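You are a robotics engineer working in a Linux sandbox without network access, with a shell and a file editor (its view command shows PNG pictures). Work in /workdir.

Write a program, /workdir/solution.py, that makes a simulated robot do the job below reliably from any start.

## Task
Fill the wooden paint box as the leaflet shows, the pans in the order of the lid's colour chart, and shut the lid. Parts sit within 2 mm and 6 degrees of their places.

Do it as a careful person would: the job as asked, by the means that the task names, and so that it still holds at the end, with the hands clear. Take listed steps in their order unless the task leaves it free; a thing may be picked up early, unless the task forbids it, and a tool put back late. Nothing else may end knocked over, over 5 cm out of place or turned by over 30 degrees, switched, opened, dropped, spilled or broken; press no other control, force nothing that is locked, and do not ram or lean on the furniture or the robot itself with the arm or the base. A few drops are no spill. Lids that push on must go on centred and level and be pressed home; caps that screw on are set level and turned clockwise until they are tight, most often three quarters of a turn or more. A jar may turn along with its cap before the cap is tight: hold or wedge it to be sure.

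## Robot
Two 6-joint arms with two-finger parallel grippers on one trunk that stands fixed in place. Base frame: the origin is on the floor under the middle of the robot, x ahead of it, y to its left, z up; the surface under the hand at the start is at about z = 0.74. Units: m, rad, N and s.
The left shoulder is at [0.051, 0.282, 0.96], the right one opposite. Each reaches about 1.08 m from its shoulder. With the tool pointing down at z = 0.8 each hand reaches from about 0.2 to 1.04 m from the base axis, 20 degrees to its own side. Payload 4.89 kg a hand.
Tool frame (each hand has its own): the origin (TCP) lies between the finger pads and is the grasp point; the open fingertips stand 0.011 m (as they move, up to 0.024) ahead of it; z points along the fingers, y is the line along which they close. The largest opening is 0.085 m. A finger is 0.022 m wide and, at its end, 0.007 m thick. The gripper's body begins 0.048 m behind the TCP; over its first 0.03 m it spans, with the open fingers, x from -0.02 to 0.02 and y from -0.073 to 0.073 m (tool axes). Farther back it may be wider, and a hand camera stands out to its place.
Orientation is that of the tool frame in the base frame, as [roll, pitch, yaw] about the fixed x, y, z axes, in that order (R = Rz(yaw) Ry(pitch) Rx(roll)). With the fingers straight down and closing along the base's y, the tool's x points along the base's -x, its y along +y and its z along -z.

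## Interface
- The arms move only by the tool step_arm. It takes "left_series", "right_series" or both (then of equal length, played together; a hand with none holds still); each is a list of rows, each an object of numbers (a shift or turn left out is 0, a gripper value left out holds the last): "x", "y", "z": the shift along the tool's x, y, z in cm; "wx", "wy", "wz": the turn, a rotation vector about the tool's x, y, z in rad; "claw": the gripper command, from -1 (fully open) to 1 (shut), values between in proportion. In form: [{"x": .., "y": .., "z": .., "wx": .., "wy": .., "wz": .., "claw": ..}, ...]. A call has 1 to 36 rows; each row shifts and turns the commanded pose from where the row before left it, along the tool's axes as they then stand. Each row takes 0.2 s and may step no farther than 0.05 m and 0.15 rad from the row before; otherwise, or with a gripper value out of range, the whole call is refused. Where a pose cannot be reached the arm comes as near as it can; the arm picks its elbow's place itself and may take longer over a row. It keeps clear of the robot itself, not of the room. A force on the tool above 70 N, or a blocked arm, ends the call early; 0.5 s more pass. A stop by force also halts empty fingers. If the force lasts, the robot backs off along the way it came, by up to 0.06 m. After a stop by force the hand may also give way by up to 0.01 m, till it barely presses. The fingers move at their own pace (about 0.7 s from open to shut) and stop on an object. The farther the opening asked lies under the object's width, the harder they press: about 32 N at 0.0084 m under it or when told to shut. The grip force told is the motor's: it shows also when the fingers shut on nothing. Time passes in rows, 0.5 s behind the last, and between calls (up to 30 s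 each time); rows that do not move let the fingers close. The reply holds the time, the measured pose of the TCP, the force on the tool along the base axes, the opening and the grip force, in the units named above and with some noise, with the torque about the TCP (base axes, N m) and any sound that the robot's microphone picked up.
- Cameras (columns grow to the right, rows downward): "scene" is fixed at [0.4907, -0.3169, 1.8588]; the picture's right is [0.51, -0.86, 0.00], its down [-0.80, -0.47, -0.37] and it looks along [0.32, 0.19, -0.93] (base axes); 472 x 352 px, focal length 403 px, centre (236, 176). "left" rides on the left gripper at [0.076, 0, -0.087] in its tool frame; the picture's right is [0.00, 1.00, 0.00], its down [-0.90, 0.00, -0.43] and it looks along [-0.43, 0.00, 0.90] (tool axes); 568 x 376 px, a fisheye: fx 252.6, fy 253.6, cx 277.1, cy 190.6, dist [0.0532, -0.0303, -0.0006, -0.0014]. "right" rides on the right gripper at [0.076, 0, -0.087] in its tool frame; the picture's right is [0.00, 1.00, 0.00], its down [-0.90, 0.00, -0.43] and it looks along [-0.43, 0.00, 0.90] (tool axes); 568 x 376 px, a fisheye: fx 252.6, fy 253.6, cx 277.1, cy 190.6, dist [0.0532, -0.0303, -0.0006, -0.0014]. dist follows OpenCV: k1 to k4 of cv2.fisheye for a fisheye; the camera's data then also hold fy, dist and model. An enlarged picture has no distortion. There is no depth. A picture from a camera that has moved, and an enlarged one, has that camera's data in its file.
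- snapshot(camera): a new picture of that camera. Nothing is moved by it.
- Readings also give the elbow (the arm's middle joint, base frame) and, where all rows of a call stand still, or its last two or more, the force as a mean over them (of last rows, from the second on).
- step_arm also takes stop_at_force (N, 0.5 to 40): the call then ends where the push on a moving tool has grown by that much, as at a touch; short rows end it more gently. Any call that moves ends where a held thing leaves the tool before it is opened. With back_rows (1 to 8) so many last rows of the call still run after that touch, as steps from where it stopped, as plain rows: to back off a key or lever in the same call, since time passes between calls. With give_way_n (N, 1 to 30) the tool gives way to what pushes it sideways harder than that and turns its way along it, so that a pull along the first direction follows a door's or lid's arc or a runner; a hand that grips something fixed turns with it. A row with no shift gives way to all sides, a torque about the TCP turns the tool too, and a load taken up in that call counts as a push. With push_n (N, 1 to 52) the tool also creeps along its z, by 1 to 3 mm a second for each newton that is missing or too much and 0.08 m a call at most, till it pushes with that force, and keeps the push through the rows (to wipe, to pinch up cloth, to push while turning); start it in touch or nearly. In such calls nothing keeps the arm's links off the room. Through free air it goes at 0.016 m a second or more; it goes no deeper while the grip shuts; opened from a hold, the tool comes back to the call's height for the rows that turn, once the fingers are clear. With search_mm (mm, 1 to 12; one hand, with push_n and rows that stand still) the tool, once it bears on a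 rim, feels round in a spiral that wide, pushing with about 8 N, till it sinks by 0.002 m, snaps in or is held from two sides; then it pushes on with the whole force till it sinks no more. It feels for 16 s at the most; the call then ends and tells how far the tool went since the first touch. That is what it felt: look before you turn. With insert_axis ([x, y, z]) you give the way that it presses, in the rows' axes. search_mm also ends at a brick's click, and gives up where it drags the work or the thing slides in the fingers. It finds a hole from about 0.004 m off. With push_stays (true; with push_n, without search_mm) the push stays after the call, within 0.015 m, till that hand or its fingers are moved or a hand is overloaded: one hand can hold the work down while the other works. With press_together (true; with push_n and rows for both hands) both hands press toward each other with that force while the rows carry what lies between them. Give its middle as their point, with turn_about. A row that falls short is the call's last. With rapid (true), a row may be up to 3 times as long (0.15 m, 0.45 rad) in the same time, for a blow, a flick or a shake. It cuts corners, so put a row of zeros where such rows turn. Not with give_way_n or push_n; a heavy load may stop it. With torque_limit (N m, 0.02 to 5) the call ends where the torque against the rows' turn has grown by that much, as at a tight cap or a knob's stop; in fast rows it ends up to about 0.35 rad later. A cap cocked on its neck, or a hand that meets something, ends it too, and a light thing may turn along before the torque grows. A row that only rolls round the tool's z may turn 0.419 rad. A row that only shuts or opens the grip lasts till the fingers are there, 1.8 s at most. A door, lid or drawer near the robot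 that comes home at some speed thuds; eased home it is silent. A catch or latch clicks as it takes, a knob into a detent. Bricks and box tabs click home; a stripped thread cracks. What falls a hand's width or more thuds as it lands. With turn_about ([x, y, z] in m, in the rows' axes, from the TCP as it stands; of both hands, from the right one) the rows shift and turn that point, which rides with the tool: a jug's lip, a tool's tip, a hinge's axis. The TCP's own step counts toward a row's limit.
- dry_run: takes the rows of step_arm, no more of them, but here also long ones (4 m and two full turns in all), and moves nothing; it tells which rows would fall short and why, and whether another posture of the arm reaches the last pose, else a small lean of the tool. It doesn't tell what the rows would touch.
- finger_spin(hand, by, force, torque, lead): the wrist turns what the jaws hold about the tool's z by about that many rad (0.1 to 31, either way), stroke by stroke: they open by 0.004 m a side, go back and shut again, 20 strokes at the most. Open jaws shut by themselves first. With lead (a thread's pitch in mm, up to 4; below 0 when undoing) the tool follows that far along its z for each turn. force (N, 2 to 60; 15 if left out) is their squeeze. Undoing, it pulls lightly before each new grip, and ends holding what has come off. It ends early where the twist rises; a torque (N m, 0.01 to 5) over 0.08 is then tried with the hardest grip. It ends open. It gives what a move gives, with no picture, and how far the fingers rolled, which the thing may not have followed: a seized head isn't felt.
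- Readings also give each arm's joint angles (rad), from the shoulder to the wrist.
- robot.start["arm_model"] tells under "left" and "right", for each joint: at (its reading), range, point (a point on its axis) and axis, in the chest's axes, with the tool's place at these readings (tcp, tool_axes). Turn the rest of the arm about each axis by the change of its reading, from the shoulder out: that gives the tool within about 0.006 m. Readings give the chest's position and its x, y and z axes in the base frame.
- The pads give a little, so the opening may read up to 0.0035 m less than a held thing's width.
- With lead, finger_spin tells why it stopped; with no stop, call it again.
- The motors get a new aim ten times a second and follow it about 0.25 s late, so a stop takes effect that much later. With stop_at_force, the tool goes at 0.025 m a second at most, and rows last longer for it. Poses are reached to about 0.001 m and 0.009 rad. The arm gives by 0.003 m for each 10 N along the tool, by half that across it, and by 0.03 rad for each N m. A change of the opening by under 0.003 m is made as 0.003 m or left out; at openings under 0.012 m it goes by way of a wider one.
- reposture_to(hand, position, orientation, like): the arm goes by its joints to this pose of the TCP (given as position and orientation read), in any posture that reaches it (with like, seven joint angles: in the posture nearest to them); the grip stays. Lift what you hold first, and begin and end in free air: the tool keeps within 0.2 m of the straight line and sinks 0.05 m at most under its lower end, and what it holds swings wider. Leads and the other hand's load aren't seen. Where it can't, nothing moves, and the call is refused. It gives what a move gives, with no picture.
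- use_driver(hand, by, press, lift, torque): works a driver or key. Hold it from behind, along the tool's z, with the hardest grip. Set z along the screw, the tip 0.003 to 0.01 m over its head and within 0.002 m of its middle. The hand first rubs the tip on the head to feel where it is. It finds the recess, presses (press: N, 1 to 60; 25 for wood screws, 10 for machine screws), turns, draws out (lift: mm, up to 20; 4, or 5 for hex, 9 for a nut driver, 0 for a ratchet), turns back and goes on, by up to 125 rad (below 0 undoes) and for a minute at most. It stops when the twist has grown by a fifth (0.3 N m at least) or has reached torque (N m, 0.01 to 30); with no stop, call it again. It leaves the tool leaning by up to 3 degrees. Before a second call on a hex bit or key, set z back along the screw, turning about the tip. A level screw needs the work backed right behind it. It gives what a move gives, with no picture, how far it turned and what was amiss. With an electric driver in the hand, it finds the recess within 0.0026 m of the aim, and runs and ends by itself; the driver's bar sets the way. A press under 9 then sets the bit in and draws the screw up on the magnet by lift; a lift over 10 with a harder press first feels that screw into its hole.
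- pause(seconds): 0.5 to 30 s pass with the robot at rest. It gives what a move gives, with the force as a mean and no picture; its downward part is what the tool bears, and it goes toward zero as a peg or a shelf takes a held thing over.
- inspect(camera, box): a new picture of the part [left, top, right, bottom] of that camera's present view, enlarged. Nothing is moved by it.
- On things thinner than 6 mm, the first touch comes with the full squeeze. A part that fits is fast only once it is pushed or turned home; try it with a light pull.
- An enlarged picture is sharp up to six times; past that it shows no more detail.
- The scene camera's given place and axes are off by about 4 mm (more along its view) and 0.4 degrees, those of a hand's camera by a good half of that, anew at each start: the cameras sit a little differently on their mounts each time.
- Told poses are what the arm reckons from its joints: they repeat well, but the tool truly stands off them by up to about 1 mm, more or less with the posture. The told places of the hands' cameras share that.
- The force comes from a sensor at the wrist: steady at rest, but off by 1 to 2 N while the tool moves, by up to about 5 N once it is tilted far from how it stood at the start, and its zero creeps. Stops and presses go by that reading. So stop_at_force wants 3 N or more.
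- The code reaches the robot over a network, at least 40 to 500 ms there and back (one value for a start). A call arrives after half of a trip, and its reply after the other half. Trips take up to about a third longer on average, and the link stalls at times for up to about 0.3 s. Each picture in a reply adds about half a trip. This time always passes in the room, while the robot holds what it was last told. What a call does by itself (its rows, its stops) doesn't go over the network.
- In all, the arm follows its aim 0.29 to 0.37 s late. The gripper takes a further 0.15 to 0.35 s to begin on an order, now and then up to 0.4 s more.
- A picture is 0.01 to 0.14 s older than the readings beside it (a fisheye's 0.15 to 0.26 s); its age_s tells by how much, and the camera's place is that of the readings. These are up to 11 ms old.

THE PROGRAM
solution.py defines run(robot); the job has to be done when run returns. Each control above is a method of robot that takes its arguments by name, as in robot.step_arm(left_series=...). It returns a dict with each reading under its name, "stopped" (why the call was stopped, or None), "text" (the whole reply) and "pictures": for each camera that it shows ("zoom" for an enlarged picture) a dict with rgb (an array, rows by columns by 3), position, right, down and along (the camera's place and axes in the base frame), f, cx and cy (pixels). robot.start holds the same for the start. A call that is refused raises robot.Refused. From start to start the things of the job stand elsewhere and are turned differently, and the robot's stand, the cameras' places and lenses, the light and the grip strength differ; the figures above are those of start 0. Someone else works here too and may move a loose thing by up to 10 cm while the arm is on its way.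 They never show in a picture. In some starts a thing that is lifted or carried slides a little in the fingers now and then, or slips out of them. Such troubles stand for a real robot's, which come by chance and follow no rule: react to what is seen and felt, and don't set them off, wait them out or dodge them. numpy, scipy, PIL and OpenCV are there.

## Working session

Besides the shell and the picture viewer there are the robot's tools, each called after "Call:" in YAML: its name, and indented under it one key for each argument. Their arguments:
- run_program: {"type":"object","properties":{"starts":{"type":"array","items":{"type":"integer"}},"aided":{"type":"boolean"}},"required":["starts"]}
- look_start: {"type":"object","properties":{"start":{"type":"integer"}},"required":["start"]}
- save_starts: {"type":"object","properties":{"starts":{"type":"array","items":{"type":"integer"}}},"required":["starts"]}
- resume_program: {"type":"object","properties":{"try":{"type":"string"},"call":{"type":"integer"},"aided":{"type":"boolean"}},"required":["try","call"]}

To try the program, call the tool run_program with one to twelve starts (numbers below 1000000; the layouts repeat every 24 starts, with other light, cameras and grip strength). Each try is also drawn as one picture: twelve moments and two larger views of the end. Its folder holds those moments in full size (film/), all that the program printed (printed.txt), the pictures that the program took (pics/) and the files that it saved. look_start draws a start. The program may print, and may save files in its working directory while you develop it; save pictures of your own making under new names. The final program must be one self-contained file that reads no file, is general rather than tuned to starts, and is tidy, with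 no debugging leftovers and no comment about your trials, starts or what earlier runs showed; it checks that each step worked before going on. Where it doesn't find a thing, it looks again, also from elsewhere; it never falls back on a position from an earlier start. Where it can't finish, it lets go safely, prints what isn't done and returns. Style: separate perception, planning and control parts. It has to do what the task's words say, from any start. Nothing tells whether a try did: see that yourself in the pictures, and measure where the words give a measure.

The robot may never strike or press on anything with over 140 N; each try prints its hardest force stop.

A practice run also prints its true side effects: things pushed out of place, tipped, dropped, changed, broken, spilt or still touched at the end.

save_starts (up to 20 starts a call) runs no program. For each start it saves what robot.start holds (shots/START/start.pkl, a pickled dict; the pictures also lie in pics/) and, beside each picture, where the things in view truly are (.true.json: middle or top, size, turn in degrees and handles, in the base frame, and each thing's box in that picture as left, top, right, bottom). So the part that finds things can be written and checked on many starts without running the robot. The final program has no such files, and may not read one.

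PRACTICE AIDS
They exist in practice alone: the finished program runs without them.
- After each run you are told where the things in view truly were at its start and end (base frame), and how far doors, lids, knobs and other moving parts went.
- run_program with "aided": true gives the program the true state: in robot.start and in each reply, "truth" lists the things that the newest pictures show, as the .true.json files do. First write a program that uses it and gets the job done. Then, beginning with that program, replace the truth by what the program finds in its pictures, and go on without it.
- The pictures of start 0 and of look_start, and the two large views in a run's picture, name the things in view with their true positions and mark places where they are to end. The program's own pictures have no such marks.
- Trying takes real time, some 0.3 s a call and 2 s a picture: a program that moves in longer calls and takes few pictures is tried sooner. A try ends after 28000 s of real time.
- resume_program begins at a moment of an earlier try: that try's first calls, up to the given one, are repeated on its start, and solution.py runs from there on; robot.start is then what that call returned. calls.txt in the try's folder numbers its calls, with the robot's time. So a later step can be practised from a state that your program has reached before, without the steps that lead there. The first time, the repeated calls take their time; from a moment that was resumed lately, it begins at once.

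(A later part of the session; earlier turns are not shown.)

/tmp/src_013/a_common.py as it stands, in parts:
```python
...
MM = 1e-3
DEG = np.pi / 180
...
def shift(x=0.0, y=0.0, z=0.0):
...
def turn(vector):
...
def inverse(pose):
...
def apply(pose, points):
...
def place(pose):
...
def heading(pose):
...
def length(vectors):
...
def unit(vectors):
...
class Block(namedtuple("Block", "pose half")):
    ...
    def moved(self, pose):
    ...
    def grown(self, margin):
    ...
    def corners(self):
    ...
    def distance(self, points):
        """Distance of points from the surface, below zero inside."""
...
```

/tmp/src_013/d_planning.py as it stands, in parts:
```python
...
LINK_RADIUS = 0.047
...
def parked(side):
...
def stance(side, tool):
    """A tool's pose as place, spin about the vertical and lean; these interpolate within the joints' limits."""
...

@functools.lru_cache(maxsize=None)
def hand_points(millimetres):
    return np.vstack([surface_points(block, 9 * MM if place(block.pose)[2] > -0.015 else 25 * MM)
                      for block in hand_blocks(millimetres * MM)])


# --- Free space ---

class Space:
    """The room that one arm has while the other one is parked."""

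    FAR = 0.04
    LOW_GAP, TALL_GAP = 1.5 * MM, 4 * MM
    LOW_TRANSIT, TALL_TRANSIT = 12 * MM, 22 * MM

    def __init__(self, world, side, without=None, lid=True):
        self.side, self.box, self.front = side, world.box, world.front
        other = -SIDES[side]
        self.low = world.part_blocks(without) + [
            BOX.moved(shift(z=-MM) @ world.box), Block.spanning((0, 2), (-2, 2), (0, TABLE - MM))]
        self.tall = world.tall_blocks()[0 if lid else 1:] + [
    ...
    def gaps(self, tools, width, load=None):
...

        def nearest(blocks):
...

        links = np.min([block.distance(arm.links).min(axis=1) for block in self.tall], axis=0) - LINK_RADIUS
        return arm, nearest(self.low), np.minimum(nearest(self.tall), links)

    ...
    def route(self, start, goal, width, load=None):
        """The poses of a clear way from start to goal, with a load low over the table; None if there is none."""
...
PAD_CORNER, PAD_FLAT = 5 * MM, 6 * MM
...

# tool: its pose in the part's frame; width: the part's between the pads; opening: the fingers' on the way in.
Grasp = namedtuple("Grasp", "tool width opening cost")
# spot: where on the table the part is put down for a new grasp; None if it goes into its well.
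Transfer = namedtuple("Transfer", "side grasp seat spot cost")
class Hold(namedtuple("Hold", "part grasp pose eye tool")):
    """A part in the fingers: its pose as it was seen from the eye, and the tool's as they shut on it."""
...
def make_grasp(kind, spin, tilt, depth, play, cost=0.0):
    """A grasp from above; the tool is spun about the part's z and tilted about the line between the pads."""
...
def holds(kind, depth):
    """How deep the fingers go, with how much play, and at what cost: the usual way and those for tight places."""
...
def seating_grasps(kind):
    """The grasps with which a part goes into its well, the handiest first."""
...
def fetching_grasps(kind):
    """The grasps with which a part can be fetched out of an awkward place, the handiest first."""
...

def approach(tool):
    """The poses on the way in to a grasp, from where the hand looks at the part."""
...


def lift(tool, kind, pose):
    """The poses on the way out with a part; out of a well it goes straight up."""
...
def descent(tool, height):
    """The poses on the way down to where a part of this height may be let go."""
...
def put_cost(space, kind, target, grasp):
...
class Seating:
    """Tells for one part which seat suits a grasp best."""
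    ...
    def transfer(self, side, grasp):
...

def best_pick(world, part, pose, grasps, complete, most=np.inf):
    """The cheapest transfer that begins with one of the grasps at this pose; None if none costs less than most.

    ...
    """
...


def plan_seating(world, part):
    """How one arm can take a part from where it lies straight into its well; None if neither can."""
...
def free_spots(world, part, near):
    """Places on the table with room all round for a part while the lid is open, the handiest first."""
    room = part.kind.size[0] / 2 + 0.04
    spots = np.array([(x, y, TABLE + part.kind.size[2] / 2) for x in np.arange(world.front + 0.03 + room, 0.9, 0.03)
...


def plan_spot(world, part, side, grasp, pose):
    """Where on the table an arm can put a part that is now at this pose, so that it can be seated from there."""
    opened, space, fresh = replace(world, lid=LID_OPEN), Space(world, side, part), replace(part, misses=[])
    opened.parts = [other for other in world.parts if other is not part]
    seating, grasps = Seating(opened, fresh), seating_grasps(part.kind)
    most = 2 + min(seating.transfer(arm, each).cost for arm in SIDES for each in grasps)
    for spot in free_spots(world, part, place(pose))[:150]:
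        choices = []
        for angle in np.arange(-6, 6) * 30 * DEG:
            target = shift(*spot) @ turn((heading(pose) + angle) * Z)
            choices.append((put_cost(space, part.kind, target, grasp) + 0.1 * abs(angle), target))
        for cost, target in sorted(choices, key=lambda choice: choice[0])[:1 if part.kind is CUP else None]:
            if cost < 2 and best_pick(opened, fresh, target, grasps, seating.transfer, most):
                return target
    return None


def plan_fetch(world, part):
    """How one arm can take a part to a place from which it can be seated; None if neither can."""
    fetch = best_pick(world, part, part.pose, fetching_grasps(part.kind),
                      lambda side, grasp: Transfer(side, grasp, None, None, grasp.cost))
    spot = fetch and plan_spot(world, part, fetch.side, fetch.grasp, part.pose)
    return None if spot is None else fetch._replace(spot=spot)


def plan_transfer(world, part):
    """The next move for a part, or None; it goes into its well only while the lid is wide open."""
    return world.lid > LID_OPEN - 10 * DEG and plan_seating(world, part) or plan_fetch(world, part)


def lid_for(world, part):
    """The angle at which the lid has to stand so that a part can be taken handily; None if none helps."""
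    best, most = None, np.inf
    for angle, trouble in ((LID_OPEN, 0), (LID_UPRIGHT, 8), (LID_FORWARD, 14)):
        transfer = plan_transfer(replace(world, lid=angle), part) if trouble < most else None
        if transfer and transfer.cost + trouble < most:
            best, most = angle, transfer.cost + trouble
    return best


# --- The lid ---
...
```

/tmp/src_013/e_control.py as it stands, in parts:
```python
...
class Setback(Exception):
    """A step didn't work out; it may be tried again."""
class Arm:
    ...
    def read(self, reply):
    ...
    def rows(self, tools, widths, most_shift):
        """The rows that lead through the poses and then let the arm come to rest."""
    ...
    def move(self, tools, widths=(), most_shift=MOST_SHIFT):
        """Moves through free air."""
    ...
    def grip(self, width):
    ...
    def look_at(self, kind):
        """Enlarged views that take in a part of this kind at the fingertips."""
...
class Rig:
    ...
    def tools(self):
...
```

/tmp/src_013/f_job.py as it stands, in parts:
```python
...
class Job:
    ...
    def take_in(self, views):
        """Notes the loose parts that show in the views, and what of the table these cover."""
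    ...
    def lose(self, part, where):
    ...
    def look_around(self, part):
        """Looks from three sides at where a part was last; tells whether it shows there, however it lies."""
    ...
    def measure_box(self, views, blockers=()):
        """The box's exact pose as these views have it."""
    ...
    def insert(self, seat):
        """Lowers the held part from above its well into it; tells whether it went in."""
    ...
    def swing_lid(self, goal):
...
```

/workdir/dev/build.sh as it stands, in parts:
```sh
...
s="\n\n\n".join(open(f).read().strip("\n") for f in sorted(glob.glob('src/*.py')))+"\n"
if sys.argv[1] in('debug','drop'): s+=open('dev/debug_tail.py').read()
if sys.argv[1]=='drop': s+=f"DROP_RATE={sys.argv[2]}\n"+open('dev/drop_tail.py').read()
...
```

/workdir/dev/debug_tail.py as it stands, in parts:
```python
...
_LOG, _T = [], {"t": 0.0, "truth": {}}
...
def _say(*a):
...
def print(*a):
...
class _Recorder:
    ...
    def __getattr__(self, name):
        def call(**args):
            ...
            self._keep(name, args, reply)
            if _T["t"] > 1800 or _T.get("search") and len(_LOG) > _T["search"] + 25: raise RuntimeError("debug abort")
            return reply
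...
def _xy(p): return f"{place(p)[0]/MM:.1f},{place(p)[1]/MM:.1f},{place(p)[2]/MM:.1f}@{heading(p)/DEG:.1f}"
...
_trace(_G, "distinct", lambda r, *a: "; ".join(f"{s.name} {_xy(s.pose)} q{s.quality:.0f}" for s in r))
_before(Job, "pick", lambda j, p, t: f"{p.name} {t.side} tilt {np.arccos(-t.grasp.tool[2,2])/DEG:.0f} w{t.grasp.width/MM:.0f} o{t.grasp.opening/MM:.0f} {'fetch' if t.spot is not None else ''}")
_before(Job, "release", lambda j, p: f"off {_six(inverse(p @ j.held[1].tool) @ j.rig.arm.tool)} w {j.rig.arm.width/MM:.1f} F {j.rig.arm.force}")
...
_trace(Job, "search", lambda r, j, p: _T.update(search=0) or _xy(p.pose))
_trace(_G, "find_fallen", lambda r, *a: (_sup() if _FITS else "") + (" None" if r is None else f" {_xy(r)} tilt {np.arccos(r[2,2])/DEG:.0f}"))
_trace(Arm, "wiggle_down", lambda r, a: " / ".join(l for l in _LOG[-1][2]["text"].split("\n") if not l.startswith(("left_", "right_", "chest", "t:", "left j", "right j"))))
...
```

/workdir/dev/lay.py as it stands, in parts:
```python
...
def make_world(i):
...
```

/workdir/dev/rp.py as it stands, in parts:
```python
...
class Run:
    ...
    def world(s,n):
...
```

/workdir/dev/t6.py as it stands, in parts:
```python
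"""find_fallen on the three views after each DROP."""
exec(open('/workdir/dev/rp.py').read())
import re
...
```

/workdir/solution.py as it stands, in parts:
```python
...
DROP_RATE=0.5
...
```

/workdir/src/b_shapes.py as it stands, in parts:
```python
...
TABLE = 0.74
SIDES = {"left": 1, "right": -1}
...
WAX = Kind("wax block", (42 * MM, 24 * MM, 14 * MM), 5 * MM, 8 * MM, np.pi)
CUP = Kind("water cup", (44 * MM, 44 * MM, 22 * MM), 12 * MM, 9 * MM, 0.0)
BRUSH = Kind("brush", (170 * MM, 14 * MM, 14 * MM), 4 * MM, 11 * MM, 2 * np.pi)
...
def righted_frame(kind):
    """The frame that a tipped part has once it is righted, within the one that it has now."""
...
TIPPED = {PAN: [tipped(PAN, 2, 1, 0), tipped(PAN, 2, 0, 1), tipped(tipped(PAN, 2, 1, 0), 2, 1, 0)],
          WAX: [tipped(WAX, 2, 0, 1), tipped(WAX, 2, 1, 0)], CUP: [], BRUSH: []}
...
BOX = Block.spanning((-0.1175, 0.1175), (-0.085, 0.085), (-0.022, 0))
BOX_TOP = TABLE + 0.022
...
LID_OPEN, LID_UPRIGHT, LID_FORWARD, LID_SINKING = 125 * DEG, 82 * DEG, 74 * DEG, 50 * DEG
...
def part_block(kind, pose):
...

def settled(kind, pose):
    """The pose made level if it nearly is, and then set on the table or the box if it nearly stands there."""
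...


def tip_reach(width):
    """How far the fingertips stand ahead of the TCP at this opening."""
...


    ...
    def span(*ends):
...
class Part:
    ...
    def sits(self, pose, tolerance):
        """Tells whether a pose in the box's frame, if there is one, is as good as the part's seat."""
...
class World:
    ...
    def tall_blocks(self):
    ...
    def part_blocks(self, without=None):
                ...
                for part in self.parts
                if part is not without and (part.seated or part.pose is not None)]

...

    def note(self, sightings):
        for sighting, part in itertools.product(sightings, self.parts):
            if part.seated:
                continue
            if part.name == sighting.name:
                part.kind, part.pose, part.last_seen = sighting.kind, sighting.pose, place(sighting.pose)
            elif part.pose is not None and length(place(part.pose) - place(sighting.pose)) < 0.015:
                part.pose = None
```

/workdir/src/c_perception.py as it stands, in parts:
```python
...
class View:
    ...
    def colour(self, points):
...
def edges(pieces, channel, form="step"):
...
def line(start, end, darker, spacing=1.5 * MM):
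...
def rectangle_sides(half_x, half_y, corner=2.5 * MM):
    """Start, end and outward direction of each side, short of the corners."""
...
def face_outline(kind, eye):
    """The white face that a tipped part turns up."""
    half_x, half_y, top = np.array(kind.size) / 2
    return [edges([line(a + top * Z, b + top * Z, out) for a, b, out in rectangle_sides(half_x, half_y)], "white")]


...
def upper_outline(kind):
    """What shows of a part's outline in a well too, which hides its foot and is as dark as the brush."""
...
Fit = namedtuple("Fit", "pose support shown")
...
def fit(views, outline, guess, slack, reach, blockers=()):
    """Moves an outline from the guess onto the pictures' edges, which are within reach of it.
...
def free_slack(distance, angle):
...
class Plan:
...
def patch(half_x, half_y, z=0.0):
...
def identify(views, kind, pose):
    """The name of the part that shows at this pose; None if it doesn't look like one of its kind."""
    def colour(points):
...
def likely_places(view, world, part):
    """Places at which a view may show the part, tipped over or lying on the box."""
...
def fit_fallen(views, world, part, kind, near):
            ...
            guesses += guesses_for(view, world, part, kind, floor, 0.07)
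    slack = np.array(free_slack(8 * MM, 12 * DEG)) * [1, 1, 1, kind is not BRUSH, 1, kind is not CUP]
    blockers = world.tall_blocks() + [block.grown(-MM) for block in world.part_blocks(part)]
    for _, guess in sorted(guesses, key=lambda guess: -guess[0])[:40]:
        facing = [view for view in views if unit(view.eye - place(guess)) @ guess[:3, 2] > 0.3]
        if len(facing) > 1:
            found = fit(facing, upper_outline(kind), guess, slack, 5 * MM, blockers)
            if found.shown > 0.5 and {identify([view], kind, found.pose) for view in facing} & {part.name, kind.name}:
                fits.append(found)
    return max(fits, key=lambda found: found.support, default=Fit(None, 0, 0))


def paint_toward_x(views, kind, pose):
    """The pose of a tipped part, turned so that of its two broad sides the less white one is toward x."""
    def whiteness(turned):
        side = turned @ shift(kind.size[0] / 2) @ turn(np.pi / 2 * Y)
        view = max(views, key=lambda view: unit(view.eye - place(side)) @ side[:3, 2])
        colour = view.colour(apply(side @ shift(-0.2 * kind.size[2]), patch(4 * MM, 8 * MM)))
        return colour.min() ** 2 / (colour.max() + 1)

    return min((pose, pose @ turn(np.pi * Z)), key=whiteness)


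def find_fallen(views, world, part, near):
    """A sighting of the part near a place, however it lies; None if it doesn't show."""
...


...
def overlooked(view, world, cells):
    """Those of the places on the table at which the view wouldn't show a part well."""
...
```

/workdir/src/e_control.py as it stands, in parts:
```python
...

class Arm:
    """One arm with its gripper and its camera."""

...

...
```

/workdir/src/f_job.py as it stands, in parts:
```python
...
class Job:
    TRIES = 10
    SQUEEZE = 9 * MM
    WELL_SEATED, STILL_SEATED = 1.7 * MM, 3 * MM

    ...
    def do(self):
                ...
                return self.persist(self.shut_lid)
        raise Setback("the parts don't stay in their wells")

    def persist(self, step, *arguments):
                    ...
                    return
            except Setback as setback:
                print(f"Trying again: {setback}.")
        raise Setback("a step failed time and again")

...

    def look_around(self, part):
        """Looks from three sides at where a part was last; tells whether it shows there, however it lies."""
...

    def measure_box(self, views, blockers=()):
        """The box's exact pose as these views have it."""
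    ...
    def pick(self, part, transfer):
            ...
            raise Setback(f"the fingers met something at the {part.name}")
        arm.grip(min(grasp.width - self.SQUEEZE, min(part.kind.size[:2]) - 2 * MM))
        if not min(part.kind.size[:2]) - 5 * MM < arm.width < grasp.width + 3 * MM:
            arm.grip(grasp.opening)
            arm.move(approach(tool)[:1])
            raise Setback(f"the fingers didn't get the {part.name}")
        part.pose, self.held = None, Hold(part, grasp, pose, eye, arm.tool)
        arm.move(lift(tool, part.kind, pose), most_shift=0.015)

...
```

```bash
cd /workdir && cat > /tmp/e.py <<'E'
import sys;sys.path.insert(0,'/workdir/dev');from ed import Ed
with Ed('src/b_shapes.py') as e:
    e.span("    def note(self, sightings):",None,'''    def note(self, sightings):
        """Takes over where the loose parts show, but for a known wax block: a pan on its face looks like it."""
        for sighting, part in itertools.product(sightings, self.parts):
            if part.seated or sighting.kind is WAX and part.pose is not None:
                continue
            if part.name == sighting.name:
                part.kind, part.pose, part.last_seen = sighting.kind, sighting.pose, place(sighting.pose)
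            elif part.pose is not None and length(place(part.pose) - place(sighting.pose)) < 0.015:
                part.pose = None
''')
with Ed('src/c_perception.py') as e:
    e.rep('''    half_x, half_y, top = np.array(kind.size) / 2
    return [edges([line(a + top * Z, b + top * Z, out) for a, b, out in rectangle_sides(half_x, half_y)], "white")]''',
'''    half_x, half_y, top = np.array(kind.size) / 2 - 0.4 * MM
    return [edges([line(a + top * Z, b + top * Z, out) for a, b, out in rectangle_sides(half_x, half_y)], "white")]''')
    e.span("def paint_toward_x(","def find_fallen(",'''def paint_toward_x(views, kind, pose):
    """The pose of a tipped part, turned so that its paint, if that is on one of its sides, is toward x."""
    both = pose, pose @ turn(np.pi * Z)
    view, shown = max(itertools.product(views, (0, 1)),
                      key=lambda choice: unit(choice[0].eye - place(pose)) @ both[choice[1]][:3, 0])
    side = view.colour(apply(both[shown] @ turn(np.pi / 2 * Y), patch(6 * MM, 8 * MM, kind.size[0] / 2)))
    top = view.colour(apply(pose, patch(4 * MM, 8 * MM, kind.size[2] / 2)))
    print("side", side, top, side.min() ** 2 / (side.max() * top.min()), unit(view.eye - place(pose)) @ both[shown][:3, 0])
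    return both[shown if side.min() ** 2 < 0.12 * side.max() * top.min() else 1 - shown]


''')
with Ed('src/d_planning.py') as e:
    e.rep('''        links = np.min([block.distance(arm.links).min(axis=1) for block in self.tall], axis=0) - LINK_RADIUS
''','''        links = [block.distance(arm.links) for block in self.tall] + [arm.links[..., 2] - BOX_TOP]
''')
    e.rep("np.minimum(nearest(self.tall), links)","np.minimum(nearest(self.tall), np.min(links, axis=(0, 2)) - LINK_RADIUS)")
    e.rep('''opening: the fingers' on the way in.
Grasp = namedtuple("Grasp", "tool width opening cost")''','''opening: the fingers' on the way in;
# righting: whether the part is given a quarter turn before it is put down.
Grasp = namedtuple("Grasp", "tool width opening cost righting", defaults=[False])''')
    e.rep('''def approach(tool):''','''@functools.lru_cache(maxsize=None)
def righting_grasps(kind):
    """The grasps that take a tipped part slantwise over the edge between its top and the side that is to be up."""
    grasps = []
    slants = [(0, -45), (0, -50), (0, -55), (180, 45), (180, 40), (180, 35)]
    for (spin, tilt), (depth, play, cost) in itertools.product(slants, holds(kind, 12 * MM)[:2]):
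        grasp = make_grasp(kind, spin * DEG, tilt * DEG, depth, play)
        aside = kind.size[0] / 2 - 11 * MM + PAD_CORNER + PAD_FLAT * np.cos(tilt * DEG)
        grasps.append(grasp._replace(tool=shift(aside) @ grasp.tool, cost=cost + abs(abs(tilt) - 45) / 20, righting=True))
    return sorted(grasps, key=lambda grasp: grasp.cost)


def as_put_down(kind, grasp):
    """The kind that a part so held is of when it is put down, and the grasp in its frame then."""
    if not grasp.righting:
        return kind, grasp
    return kind.righted, grasp._replace(tool=inverse(righted_frame(kind)) @ grasp.tool, righting=False)


def approach(tool):''')
    e.rep('''def best_pick(world, part, pose, grasps, complete, most=np.inf):''','''def mere_pick(side, grasp):
    return Transfer(side, grasp, None, None, grasp.cost)


def best_pick(world, part, pose, grasps, complete=mere_pick, most=np.inf):''')
    e.rep("    room = part.kind.size[0] / 2 + 0.04","    room = max(part.kind.size[:2]) / 2 + (0.05 if part.kind.righted else 0.035)")
    e.span("def plan_spot(","def lid_for(",'''def plan_spot(world, part, side, grasp, pose):
    """Where on the table an arm can put a part that is now at this pose, to be seated or righted from there."""
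    opened, space, fresh = replace(world, lid=LID_OPEN), Space(world, side, part), replace(part, misses=[])
    opened.parts = [other for other in world.parts if other.name != part.name]
    if part.kind.righted:
        grasps, complete = righting_grasps(part.kind), mere_pick
    else:
        grasps, complete = seating_grasps(part.kind), Seating(opened, fresh).transfer
    most = 2 + min(complete(arm, each).cost for arm in SIDES for each in grasps)
    for spot in free_spots(world, part, place(pose))[:150]:
        choices = []
        for angle in np.arange(-6, 6) * 30 * DEG:
            target = shift(*spot) @ turn((heading(pose) + angle) * Z)
            spin = stance(side, target @ grasp.tool)[3] - stance(side, pose @ grasp.tool)[3]
            choices.append((put_cost(space, part.kind, target, grasp) + 0.1 * abs(spin), target))
        for cost, target in sorted(choices, key=lambda choice: choice[0])[:1 if part.kind is CUP else None]:
            if cost < 2 and best_pick(opened, fresh, target, grasps, complete, most):
                return target
    return None


def plan_fetch(world, part, grasps):
    """How one arm can take a part, with one of the grasps, to a handier place on the table; None if neither can."""
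    fetch = best_pick(world, part, part.pose, grasps)
    if fetch is None:
        return None
    kind, grasp = as_put_down(part.kind, fetch.grasp)
    pose = part.pose @ fetch.grasp.tool @ inverse(grasp.tool)
    spot = plan_spot(world, replace(part, kind=kind), fetch.side, grasp, pose)
    return None if spot is None else fetch._replace(spot=spot)


def plan_transfer(world, part):
    """The next move for a part, or None; it goes into its well only while the lid is wide open."""
    if part.kind.righted:
        onward = plan_fetch(world, part, righting_grasps(part.kind))
    else:
        onward = world.lid > LID_OPEN - 10 * DEG and plan_seating(world, part)
    return onward or plan_fetch(world, part, fetching_grasps(part.kind))


''')
with Ed('src/b_shapes.py') as e:
    e.rep("if part is not without and (part.seated or part.pose is not None)]","if (without is None or part.name != without.name) and (part.seated or part.pose is not None)]")
with Ed('src/e_control.py') as e:
    e.rep('''class Arm:
''','''class Defeat(Exception):
    """The job can't be finished."""


class Arm:
''')
with Ed('src/f_job.py') as e:
    e.rep("    TRIES = 10\n","    TRIES = 24\n")
    e.rep('raise Setback("the parts don\'t stay','raise Defeat("the parts don\'t stay')
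    e.rep('raise Setback("a step failed time','raise Defeat("a step failed time')
    e.rep('''        except Setback as setback:
            print(f"Giving up: {setback}.")''','''        except (Setback, Defeat) as trouble:
            print(f"Giving up: {trouble}.")''')
    e.span("    def look_around(self, part):","    def measure_box(",'''    def look_around(self, part, near):
        """Looks at a place from three sides; tells whether a part shows there, however it lies."""
        spot = np.r_[near[:2], BOX_TOP] + patch(0.01, 0.01)
        ways = heading(self.rig.arm.tool) + np.array([0, 120, 240]) * DEG
        views = [self.look_at(spot, unit(np.array([np.cos(way), np.sin(way), 1.4]))) for way in ways]
        sighting = find_fallen([view for view in views if view], self.world, part, near)
        if sighting:
            part.kind, part.pose = sighting.kind, sighting.pose
            part.seated = part.sits(inverse(self.world.box) @ part.pose, self.WELL_SEATED)
        return sighting is not None

    def make_out(self, part, view):
        """Tells whether a part shows in a view, or on a closer look at something in it."""
        self.take_in([view])
        return part.pose is not None or any(self.look_around(part, near)
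                                            for near in likely_places(view, self.world, part)[:2])

    def find_nearby(self, part):
        """Tells whether a part shows about where it was. One that was missed twice may lean on something."""
        if len(part.misses) < 2:
            view = self.look_at(np.r_[part.last_seen[:2], BOX_TOP] + patch(0.01, 0.01))
            if view and self.make_out(part, view):
                return True
        return self.look_around(part, part.last_seen)

    def find_on_table(self, part):
        """Looks from one place after another, outward from where the part was, and behind the lid."""
        for radius, lid in ((0.15, self.world.lid), (0.15, LID_UPRIGHT), (2, LID_OPEN), (2, LID_UPRIGHT)):
            cells = self.unseen[length(self.unseen - part.last_seen) < radius]
            if len(cells):
                self.swing_lid(lid)
            while len(cells):
                cell = cells[length(cells - part.last_seen).argmin()]
                cells = cells[length(cells - cell) > 0.025]
                view = self.look_at(cell + patch(0.02, 0.02))
                if view and self.make_out(part, view):
                    return True
                cells = overlooked(view, self.world, cells) if view else cells
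        return False

    def find_on_box(self, part):
        self.swing_lid(LID_OPEN)
        return any(self.look_around(part, apply(self.world.box, [x, y, 0]))
                   for x in (-0.09, 0, 0.09) for y in (-0.05, 0.05))

    def search(self, part):
        for _ in range(2):
            if self.find_nearby(part) or self.find_on_table(part) or self.find_on_box(part):
                return
            self.lose(part, part.last_seen)
        raise Defeat(f"the {part.name} is nowhere to be seen")

''')
    e.span("        arm.grip(min(grasp.width - self.SQUEEZE","            arm.grip(grasp.opening)",'''        least_width = grasp.width if transfer.spot is None else min(part.kind.size[:2])
        arm.grip(least_width - self.SQUEEZE)
        if not least_width - 5 * MM < arm.width < grasp.width + 3 * MM:
''')
    e.rep('''        part.pose, self.held = None, Hold(part, grasp, pose, eye, arm.tool)
        arm.move(lift(tool, part.kind, pose), most_shift=0.015)''','''        way_out = lift(tool, part.kind, pose)
        part.kind, grasp = as_put_down(part.kind, grasp)
        part.pose, self.held = None, Hold(part, grasp, pose, eye, arm.tool)
        arm.move(way_out, most_shift=0.015)''')
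with Ed('dev/debug_tail.py') as e:
    e.rep('''f" {_xy(r)} tilt {np.arccos(r[2,2])/DEG:.0f}"''','''f" {np.array(r.kind.size)/MM} q{r.quality:.2f} {_xy(r.pose)} tilt {np.arccos(min(r.pose[2,2],1))/DEG:.0f}"''')
    e.rep("{'fetch' if t.spot is not None else ''}","{'right' if t.grasp.righting else 'fetch' if t.spot is not None else ''}")
    e.rep('_T["search"] + 25','_T["search"] + 40')
    e.rep('_T["t"] > 1800','_T["t"] > 2500')
E
python3 /tmp/e.py; export OMP_NUM_THREADS=1 OPENBLAS_NUM_THREADS=1; python3 dev/t6.py 013_start17:46  013_start20:106 013_start8:70 | grep -v parts &
cat > dev/t7.py <<'E'
"""offline: right tumbled parts lying at random places"""
import time,sys
for f in 'a_common b_shapes c_perception d_planning'.split(): exec(open(f'/workdir/src/{f}.py').read())
exec(open('/workdir/dev/lay.py').read())
def tl(g): return round(np.arccos(-g.tool[2,2])/DEG)
for i in map(int,sys.argv[1:]):
  rng=np.random.default_rng(i)
  for rep in range(2):
    t=time.time();W=make_world(i);out=[];at={s:parked(s) for s in SIDES}
    n=rng.integers(11)
    for p in W.parts[:n]: p.seated=True
    p=W.parts[n];p.kind=TIPPED[p.kind][rng.integers(len(TIPPED[p.kind]))]
    while 1:
        x,y=rng.uniform(-.16,.16),rng.uniform(-.13,.06);on=abs(x)<.115 and y>-.085
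        if not on and BOX.distance(np.array([x,y,0]))<.024: continue
        p.pose=W.box@shift(x,y,p.kind.size[2]/2-(0 if on else .022))@turn(rng.uniform(0,6.3)*Z)
        if all(b.distance(place(p.pose))>.024 for b in W.part_blocks(p)): break
    def go(side,goal,w,load=None,wo=None):
        o=[s for s in SIDES if s!=side][0]
        if not np.allclose(at[o],parked(o)):
            if Space(W,o).route(at[o],parked(o),.05) is None: out.append('!PARK')
            at[o]=parked(o)
        r=Space(W,side,wo).route(at[side],goal,w,load);at[side]=goal
        if r is None: out.append('!ROUTE'+('L' if load else ''))
        elif load and max(place(p)[2] for p in r)>.9: out.append('^')
    def do(p,tr):
        tool=p.pose@tr.grasp.tool;go(tr.side,approach(tool)[0],tr.grasp.opening);at[tr.side]=lift(tool,p.kind,p.pose)[-1]
        tg=tr.spot if tr.spot is not None else W.box@tr.seat
        p.kind,g=as_put_down(p.kind,tr.grasp)
        go(tr.side,descent(tg@g.tool,p.kind.size[2])[0],g.width,part_block(p.kind,inverse(g.tool)),p)
        p.pose=tg;p.seated=tr.spot is None
        out.append(('R:' if tr.grasp.righting else 'F:' if tr.spot is not None else 'S:')+tr.side[0].upper()+str(tl(tr.grasp))+f'w{tr.grasp.width*1000:.0f}c{tr.cost:.0f}')
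    out.append(str(np.array(p.kind.size)/MM)+f'({x:.2f},{y:.2f})')
    for k in range(6):
        tr=plan_transfer(W,p)
        if tr is None: out.append('!!'+p.name);break
        do(p,tr)
        if p.seated:break
    print(i,' '.join(out),round(time.time()-t),flush=True)
E
python3 dev/t7.py $(seq 0 23); wait
```

```text
0 [16. 26. 38.](-0.07,-0.12) F:R0w26c0 R:L45w26c0 S:R10w38c1 1
0 [26. 38. 16.](0.07,-0.03) F:R20w38c2 R:R35w38c1 R:R45w38c0 S:R0w38c1 1
1 [16. 26. 38.](0.14,-0.10) R:R45w26c0 S:R0w38c0 0
1 [16. 38. 26.](0.02,-0.12) R:R45w38c0 S:R0w38c1 0
2 [16. 38. 26.](-0.14,-0.08) R:R45w38c0 S:R5w38c0 0
2 [16. 26. 38.](-0.11,-0.05) R:R45w26c0 S:R5w38c1 0
3 [16. 38. 26.](-0.07,-0.13) R:R45w38c0 S:R0w38c0 0
3 [14. 42. 24.](0.07,-0.06) R:L35w42c2 S:L0w24c0 0
4 [26. 38. 16.](0.03,-0.06) F:R10w26c0 R:R45w38c0 R:R45w38c0 S:R0w38c0 0
4 [16. 38. 26.](0.14,-0.00) F:R30w41c9 R:L45w38c0 S:R0w38c0 1
5 [26. 38. 16.](0.10,-0.03) F:R0w38c0 R:R45w38c0 R:L45w38c0 S:L0w38c0 1
5 [14. 42. 24.](-0.14,0.06) R:L45w42c1 S:R0w24c0 0
6 [16. 26. 38.](-0.05,-0.06) R:R45w26c0 S:L0w38c1 1
6 [26. 38. 16.](0.04,-0.00) F:R0w26c0 R:L45w38c0 R:L45w38c0 S:L0w38c1 1
7 [14. 24. 42.](-0.09,-0.07) R:R45w24c0 S:R5w24c0 0
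7 [14. 42. 24.](0.10,0.02) R:R45w42c0 S:R5w24c0 0
8 [16. 38. 26.](0.16,-0.07) F:R20w16c2 R:R45w38c0 S:R0w38c0 0
8 [26. 38. 16.](-0.08,-0.08) R:R40w38c1 R:L45w38c0 S:R0w38c0 0
9 [26. 38. 16.](-0.07,-0.02) R:L45w38c0 R:L45w38c0 S:R0w38c1 1
9 [26. 38. 16.](0.13,-0.12) R:L40w38c2 R:R45w38c0 S:R0w38c0 0
10 [26. 38. 16.](0.15,0.03) !!brown pan 1
10 [16. 26. 38.](0.08,0.03) F:L30w26c3 R:R35w26c2 S:L10w38c0 1
11 [16. 38. 26.](-0.00,-0.02) R:R45w38c0 S:L0w38c1 0
11 [16. 38. 26.](0.14,-0.12) R:R35w38c1 S:R0w38c0 0
12 [16. 38. 26.](-0.16,-0.03) R:R35w38c4 S:L0w38c0 0
12 [16. 38. 26.](-0.03,-0.04) R:L45w38c0 S:L0w38c0 0
13 [26. 38. 16.](0.11,0.02) F:R0w26c0 R:R45w38c0 R:R45w38c0 S:R0w38c0 1
13 [16. 38. 26.](0.14,-0.01) F:R0w38c0 R:R45w38c0 S:R0w38c1 0
14 [26. 38. 16.](-0.04,0.00) F:R0w26c0 R:R45w38c0 R:R35w38c1 S:R0w38c1 1
14 [16. 26. 38.](0.02,0.01) R:R45w26c0 S:R10w38c1 0
15 [14. 24. 42.](0.10,-0.06) F:R0w24c0 R:R45w24c0 S:R0w24c0 0
15 [16. 26. 38.](-0.11,0.01) R:L45w26c0 S:R0w38c1 0
16 [16. 26. 38.](-0.02,-0.11) R:L45w26c0 S:L0w38c0 0
16 [16. 26. 38.](-0.15,0.02) F:L0w16c0 R:L45w26c0 S:L0w38c1 0
17 [26. 38. 16.](0.16,0.03) F:R30w38c3 R:R45w38c0 R:R45w38c0 S:R0w38c0 0
17 [16. 26. 38.](0.03,-0.13) F:R10w16c0 R:R45w26c0 S:R0w38c0 0
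18 [16. 26. 38.](0.07,-0.08) F:R0w26c0 R:L35w26c1 S:L0w38c0 0
18 [14. 24. 42.](-0.15,0.01) R:R45w24c0 S:L5w24c0 0
19 [16. 26. 38.](0.07,0.02) R:R45w26c0 S:R0w38c0 0
19 [16. 38. 26.](0.07,-0.01) R:R45w38c0 S:R0w38c0 0
20 [16. 38. 26.](0.06,-0.04) R:L45w38c0 S:R0w38c0 0
20 [16. 38. 26.](-0.06,-0.12) F:R0w16c0 R:L45w38c0 S:R0w38c1 1
21 [26. 38. 16.](0.03,0.00) R:L45w38c0 R:L45w38c0 S:L0w38c1 1
21 [16. 26. 38.](0.15,-0.05) R:L45w26c0 S:L0w38c1 0
22 [16. 26. 38.](-0.10,-0.11) R:R45w26c0 S:L0w38c0 0
22 [16. 26. 38.](-0.14,-0.02) R:R45w26c0 S:L0w38c1 0
23 [26. 38. 16.](-0.09,0.01) R:R45w38c0 R:L45w38c0 S:L0w38c1 0
23 [16. 26. 38.](-0.05,-0.12) R:R45w26c0 S:R10w38c0 0
[39 90s] DROP yellow pan from [-92.  48.  54.] to (array([-176.,   45.,   -9.]), 'abs', [0.69, -0.138, 0.753], 'yaw', -167.0, 'tilt', 90)
    [26. 38. 16.] 0.00 0.00 False False 9.1s
    [16. 38. 26.] 1.00 1.00 [ 690.4 -137.8  752.3] 2 8.3s
side [63.651 47.379 11.999] [162.093 157.686 150.46 ] 0.015032696 0.2613629582889673
  -> [16. 38. 26.] (690.4 -137.8 753.0 | 0.0 0.0 24.1)
[99 286s] DROP orange pan from [-63.  48.  54.] to (array([-58.,  48.,   6.]), 'abs', [0.858, 0.037, 0.768], 'yaw', 105.0, 'tilt', 90)
    [26. 38. 16.] 0.00 0.00 False False 8.7s
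    [16. 38. 26.] 0.95 1.00 [857.8  37.9 768.6] 8 7.0s
side [81.096 71.35  61.616] [227.953 222.211 215.637] 0.2171032 0.4773493041069087
  -> [16. 38. 26.] (857.8 37.9 768.6 | 8.8 -0.3 90.8)
[63 141s] DROP orange pan from [-105.   -8.   54.] to (array([-135.,   -7.,   -3.]), 'abs', [0.714, -0.114, 0.759], 'yaw', -119.0, 'tilt', 90)
    [26. 38. 16.] 0.00 0.00 False False 9.4s
    [16. 38. 26.] 0.79 1.00 [ 714.9 -108.9  763.5] 5 7.8s
side [81.043 72.736 63.012] [217.45  219.731 217.514] 0.22530854 0.3700677844039188
    [16. 26. 38.] 0.99 1.00 [ 712.6 -112.9  758.2] 4 6.8s
side [67.786 60.704 53.322] [216.238 216.88  214.079] 0.19592993 0.3562898251294325
  -> [16. 26. 38.] (712.6 -112.9 758.2 | 5.1 -2.9 151.2)
```

```bash
cd /workdir && cat > /tmp/e.py <<'E'
import sys;sys.path.insert(0,'/workdir/dev');from ed import Ed
with Ed('src/b_shapes.py') as e:
    e.span("def settled(","def tip_reach(",'''def is_level(pose):
    return pose[2, 2] > np.cos(0.5 * DEG)


def settled(kind, pose):
    """The pose set on the table or on the box, if a part stands nearly so at it."""
    drops = place(pose)[2] - kind.size[2] / 2 - np.array([TABLE, BOX_TOP])
    return shift(z=-drops[np.abs(drops) < 3 * MM].sum()) @ pose if is_level(pose) else pose


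''')
with Ed('src/c_perception.py') as e:
    e.span('    print("side"','    return both[shown','')
    e.span("    slack = np.array(free_slack(8 * MM, 12 * DEG))","def paint_toward_x(",'''    blockers = world.tall_blocks() + [block.grown(-MM) for block in world.part_blocks(part)]
    for _, guess in sorted(guesses, key=lambda guess: -guess[0] - 0.05 * is_level(guess[1]))[:40]:
        facing = [view for view in views if unit(view.eye - place(guess)) @ guess[:3, 2] > 0.3]
        tilt = 0 if is_level(guess) else 20 * DEG
        slack = 8 * MM, 8 * MM, 8 * MM, tilt * (kind is not BRUSH), tilt, 12 * DEG * (kind is not CUP)
        if len(facing) > 1:
            found = fit(facing, upper_outline(kind), guess, slack, 5 * MM, blockers)
            if (found.shown > 0.5 and part_block(kind, found.pose).corners()[:, 2].min() > TABLE - 5 * MM
                    and {identify([view], kind, found.pose) for view in facing} & {part.name, kind.name}):
                fits.append(found)
    return max(fits, key=lambda found: found.support + 0.04 * is_level(found.pose), default=Fit(None, 0, 0))


''')
with Ed('src/d_planning.py') as e:
    e.rep('''it goes into its well only while the lid is wide open."""''','''only one that lies level goes into its well, with the lid wide open."""''')
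    e.rep("world.lid > LID_OPEN - 10 * DEG and plan_seating","world.lid > LID_OPEN - 10 * DEG and is_level(part.pose) and plan_seating")
E
python3 /tmp/e.py; export OMP_NUM_THREADS=1 OPENBLAS_NUM_THREADS=1; (python3 dev/t6.py 013_start16:63 013_start17:46 013_start2:178 013_start20:106 013_start8:70 | grep -v parts > /tmp/o1 &  python3 dev/t6.py 013_start2:72 013_start2:88 013_start20:89 013_start5:93 013_start5:110 | grep -v parts > /tmp/o2; wait); cat /tmp/o1 /tmp/o2
cat > dev/drop_tail.py <<'E'

# ---- lets parts go on purpose, to practise the recovery ----
_RNG = np.random.default_rng()
_move = Arm.move
_carry = Job.carry
_DROPS = {}
def _carry_dropping(job, target):
    part, grasp = job.held[:2]; W, arm = job.world, job.rig.arm
    _DROPS[part.name] = _DROPS.get(part.name, 0)
    if _DROPS[part.name] < DROP_RATE[part.kind.name[:3]] and place(target)[2] > BOX_TOP - 3 * MM and _RNG.random() < DROP_RATE[part.kind.name[:3]]:
        _DROPS[part.name] += 1
        _T["drop"], _T["world"], _T["job"] = part, W, job
    try: return _carry(job, target)
    finally: _T["drop"] = None
Job.carry = _carry_dropping
def _move_dropping(arm, tools, widths=(), most_shift=Arm.MOST_SHIFT):
    part = _T.get("drop")
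    if not part: return _move(arm, tools, widths, most_shift)
    W = _T["world"]; P = place(np.array(tools)) * [1, 1, 0] + 0.75 * Z
    near = np.min([b.distance(P) for b in [BOX.moved(W.box)] + W.part_blocks()], axis=0) < 0.01
    weight = 0.002 + near * (length(np.diff(P, axis=0, prepend=P[:1])) > 0.003)
    k = _RNG.choice(len(tools), p=weight / weight.sum())
    arm.path = np.array([arm.tool, *tools])
    arm.play(arm.rows(tools[:k + 3], [None] * max(k - 1, 0) + [arm.width + 6 * MM], most_shift))
    arm.robot.pause(seconds=1)
    _T["truth"].clear()
    arm.robot.snapshot(camera=arm.side)
    t = [t for n, t in _T["truth"].items() if n.endswith(part.name)]
    _say("DROP", part.name, "from", np.round(apply(inverse(W.box), place(tools[k])) / MM), "to", t and (np.round(apply(inverse(W.box), t[0]["centre"]) / MM), "abs", t[0]["centre"], "yaw", t[0].get("yaw"), "tilt", t[0]["tilt"]))
    raise Setback("dropped")
Arm.move = _move_dropping
E
dev/build.sh drop "dict(pan=0.5,wax=3,wat=4,bru=3)"
```

```text
[56 126s] DROP orange pan from [-92. -69.  54.] to (array([ -98., -147.,  -14.]), 'abs', [0.815, -0.018, 0.748], 'yaw', -49.0, 'tilt', 180)
    [26. 38. 16.] 0.00 0.00 False False 10.9s
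    [16. 38. 26.] 0.40 1.00 [814.4 -11.4 765.5] 25 8.4s
    [16. 26. 38.] 0.40 1.00 [789.3  10.5 814.7] 0 7.4s
    [26. 38. 16.] 1.00 1.00 [815.  -19.  746.5] 0 10.0s
  -> [26. 38. 16.] (815.0 -19.0 748.0 | -0.0 -0.0 -49.6)
[39 90s] DROP yellow pan from [-92.  48.  54.] to (array([-176.,   45.,   -9.]), 'abs', [0.69, -0.138, 0.753], 'yaw', -167.0, 'tilt', 90)
    [26. 38. 16.] 0.00 0.00 False False 10.5s
    [16. 38. 26.] 1.00 1.00 [ 690.6 -137.4  752.3] 0 7.7s
  -> [16. 38. 26.] (690.6 -137.4 753.0 | -0.0 0.0 23.9)
[171 426s] DROP purple pan from [15. 29. 55.] to (array([48., 57.,  8.]), 'abs', [0.942, -0.077, 0.77], 'yaw', -113.0, 'tilt', 180)
    [26. 38. 16.] 0.00 0.00 False False 9.2s
    [16. 38. 26.] 0.62 1.00 [944.5 -71.8 763.8] 0 7.6s
    [16. 26. 38.] 0.68 1.00 [952.7 -81.4 758.3] 0 6.9s
    [26. 38. 16.] 1.00 1.00 [942.1 -76.9 769.2] 0 10.4s
  -> [26. 38. 16.] (942.1 -76.9 770.0 | -0.0 -0.0 67.0)
[99 286s] DROP orange pan from [-63.  48.  54.] to (array([-58.,  48.,   6.]), 'abs', [0.858, 0.037, 0.768], 'yaw', 105.0, 'tilt', 90)
    [26. 38. 16.] 0.00 0.00 False False 9.0s
    [16. 38. 26.] 1.00 1.00 [858.4  38.1 768.4] 7 7.6s
  -> [16. 38. 26.] (858.4 38.1 768.4 | 6.2 -4.3 89.1)
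[63 141s] DROP orange pan from [-105.   -8.   54.] to (array([-135.,   -7.,   -3.]), 'abs', [0.714, -0.114, 0.759], 'yaw', -119.0, 'tilt', 90)
    [26. 38. 16.] 0.00 0.00 False False 10.1s
    [16. 38. 26.] 0.79 1.00 [ 715.8 -108.7  763.8] 0 7.8s
    [16. 26. 38.] 1.00 1.00 [ 713.6 -113.8  758.1] 0 6.9s
  -> [16. 26. 38.] (713.6 -113.8 759.0 | 0.0 -0.0 151.5)
[65 136s] DROP orange pan from [-79.   6.  54.] to (array([-97., -38.,   8.]), 'abs', [0.777, -0.129, 0.77], 'yaw', -166.0, 'tilt', 0)
    [26. 38. 16.] 1.00 1.00 [ 776.8 -129.   769.9] 0 12.1s
  -> [26. 38. 16.] (776.8 -129.0 770.0 | -0.0 -0.0 14.2)
[81 186s] DROP orange pan from [-75.  13.  68.] to (array([-86., -11.,   7.]), 'abs', [0.794, -0.106, 0.769], 'yaw', 180.0, 'tilt', 7)
    [26. 38. 16.] 0.96 1.00 [ 794.  -106.9  769.2] 9 11.4s
  -> [26. 38. 16.] (794.0 -106.9 769.2 | -0.8 -9.2 -0.1)
[82 222s] DROP orange pan from [-64.  48.  55.] to (array([-41.,  46.,   8.]), 'abs', [0.856, 0.02, 0.77], 'yaw', 84.0, 'tilt', 0)
    [26. 38. 16.] 0.91 1.00 [856.1  19.3 770.6] 0 10.6s
  -> [26. 38. 16.] (856.1 19.3 770.0 | 0.0 0.0 83.5)
[86 236s] DROP orange pan from [-58.  48.  55.] to (array([-33.,  43.,   7.]), 'abs', [0.813, 0.063, 0.769], 'yaw', 77.0, 'tilt', 15)
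    [26. 38. 16.] 0.96 1.00 [812.9  62.9 767.3] 15 11.3s
  -> [26. 38. 16.] (812.9 62.9 767.3 | 15.5 2.5 77.5)
[102 290s] DROP orange pan from [-58.  48.  57.] to (array([-62.,  49.,   1.]), 'abs', [0.82, 0.092, 0.763], 'yaw', 90.0, 'tilt', 0)
    [26. 38. 16.] 0.90 1.00 [819.2  91.4 762.8] 0 10.9s
  -> [26. 38. 16.] (819.2 91.4 762.8 | -0.0 0.0 90.0)
2171 lines
```

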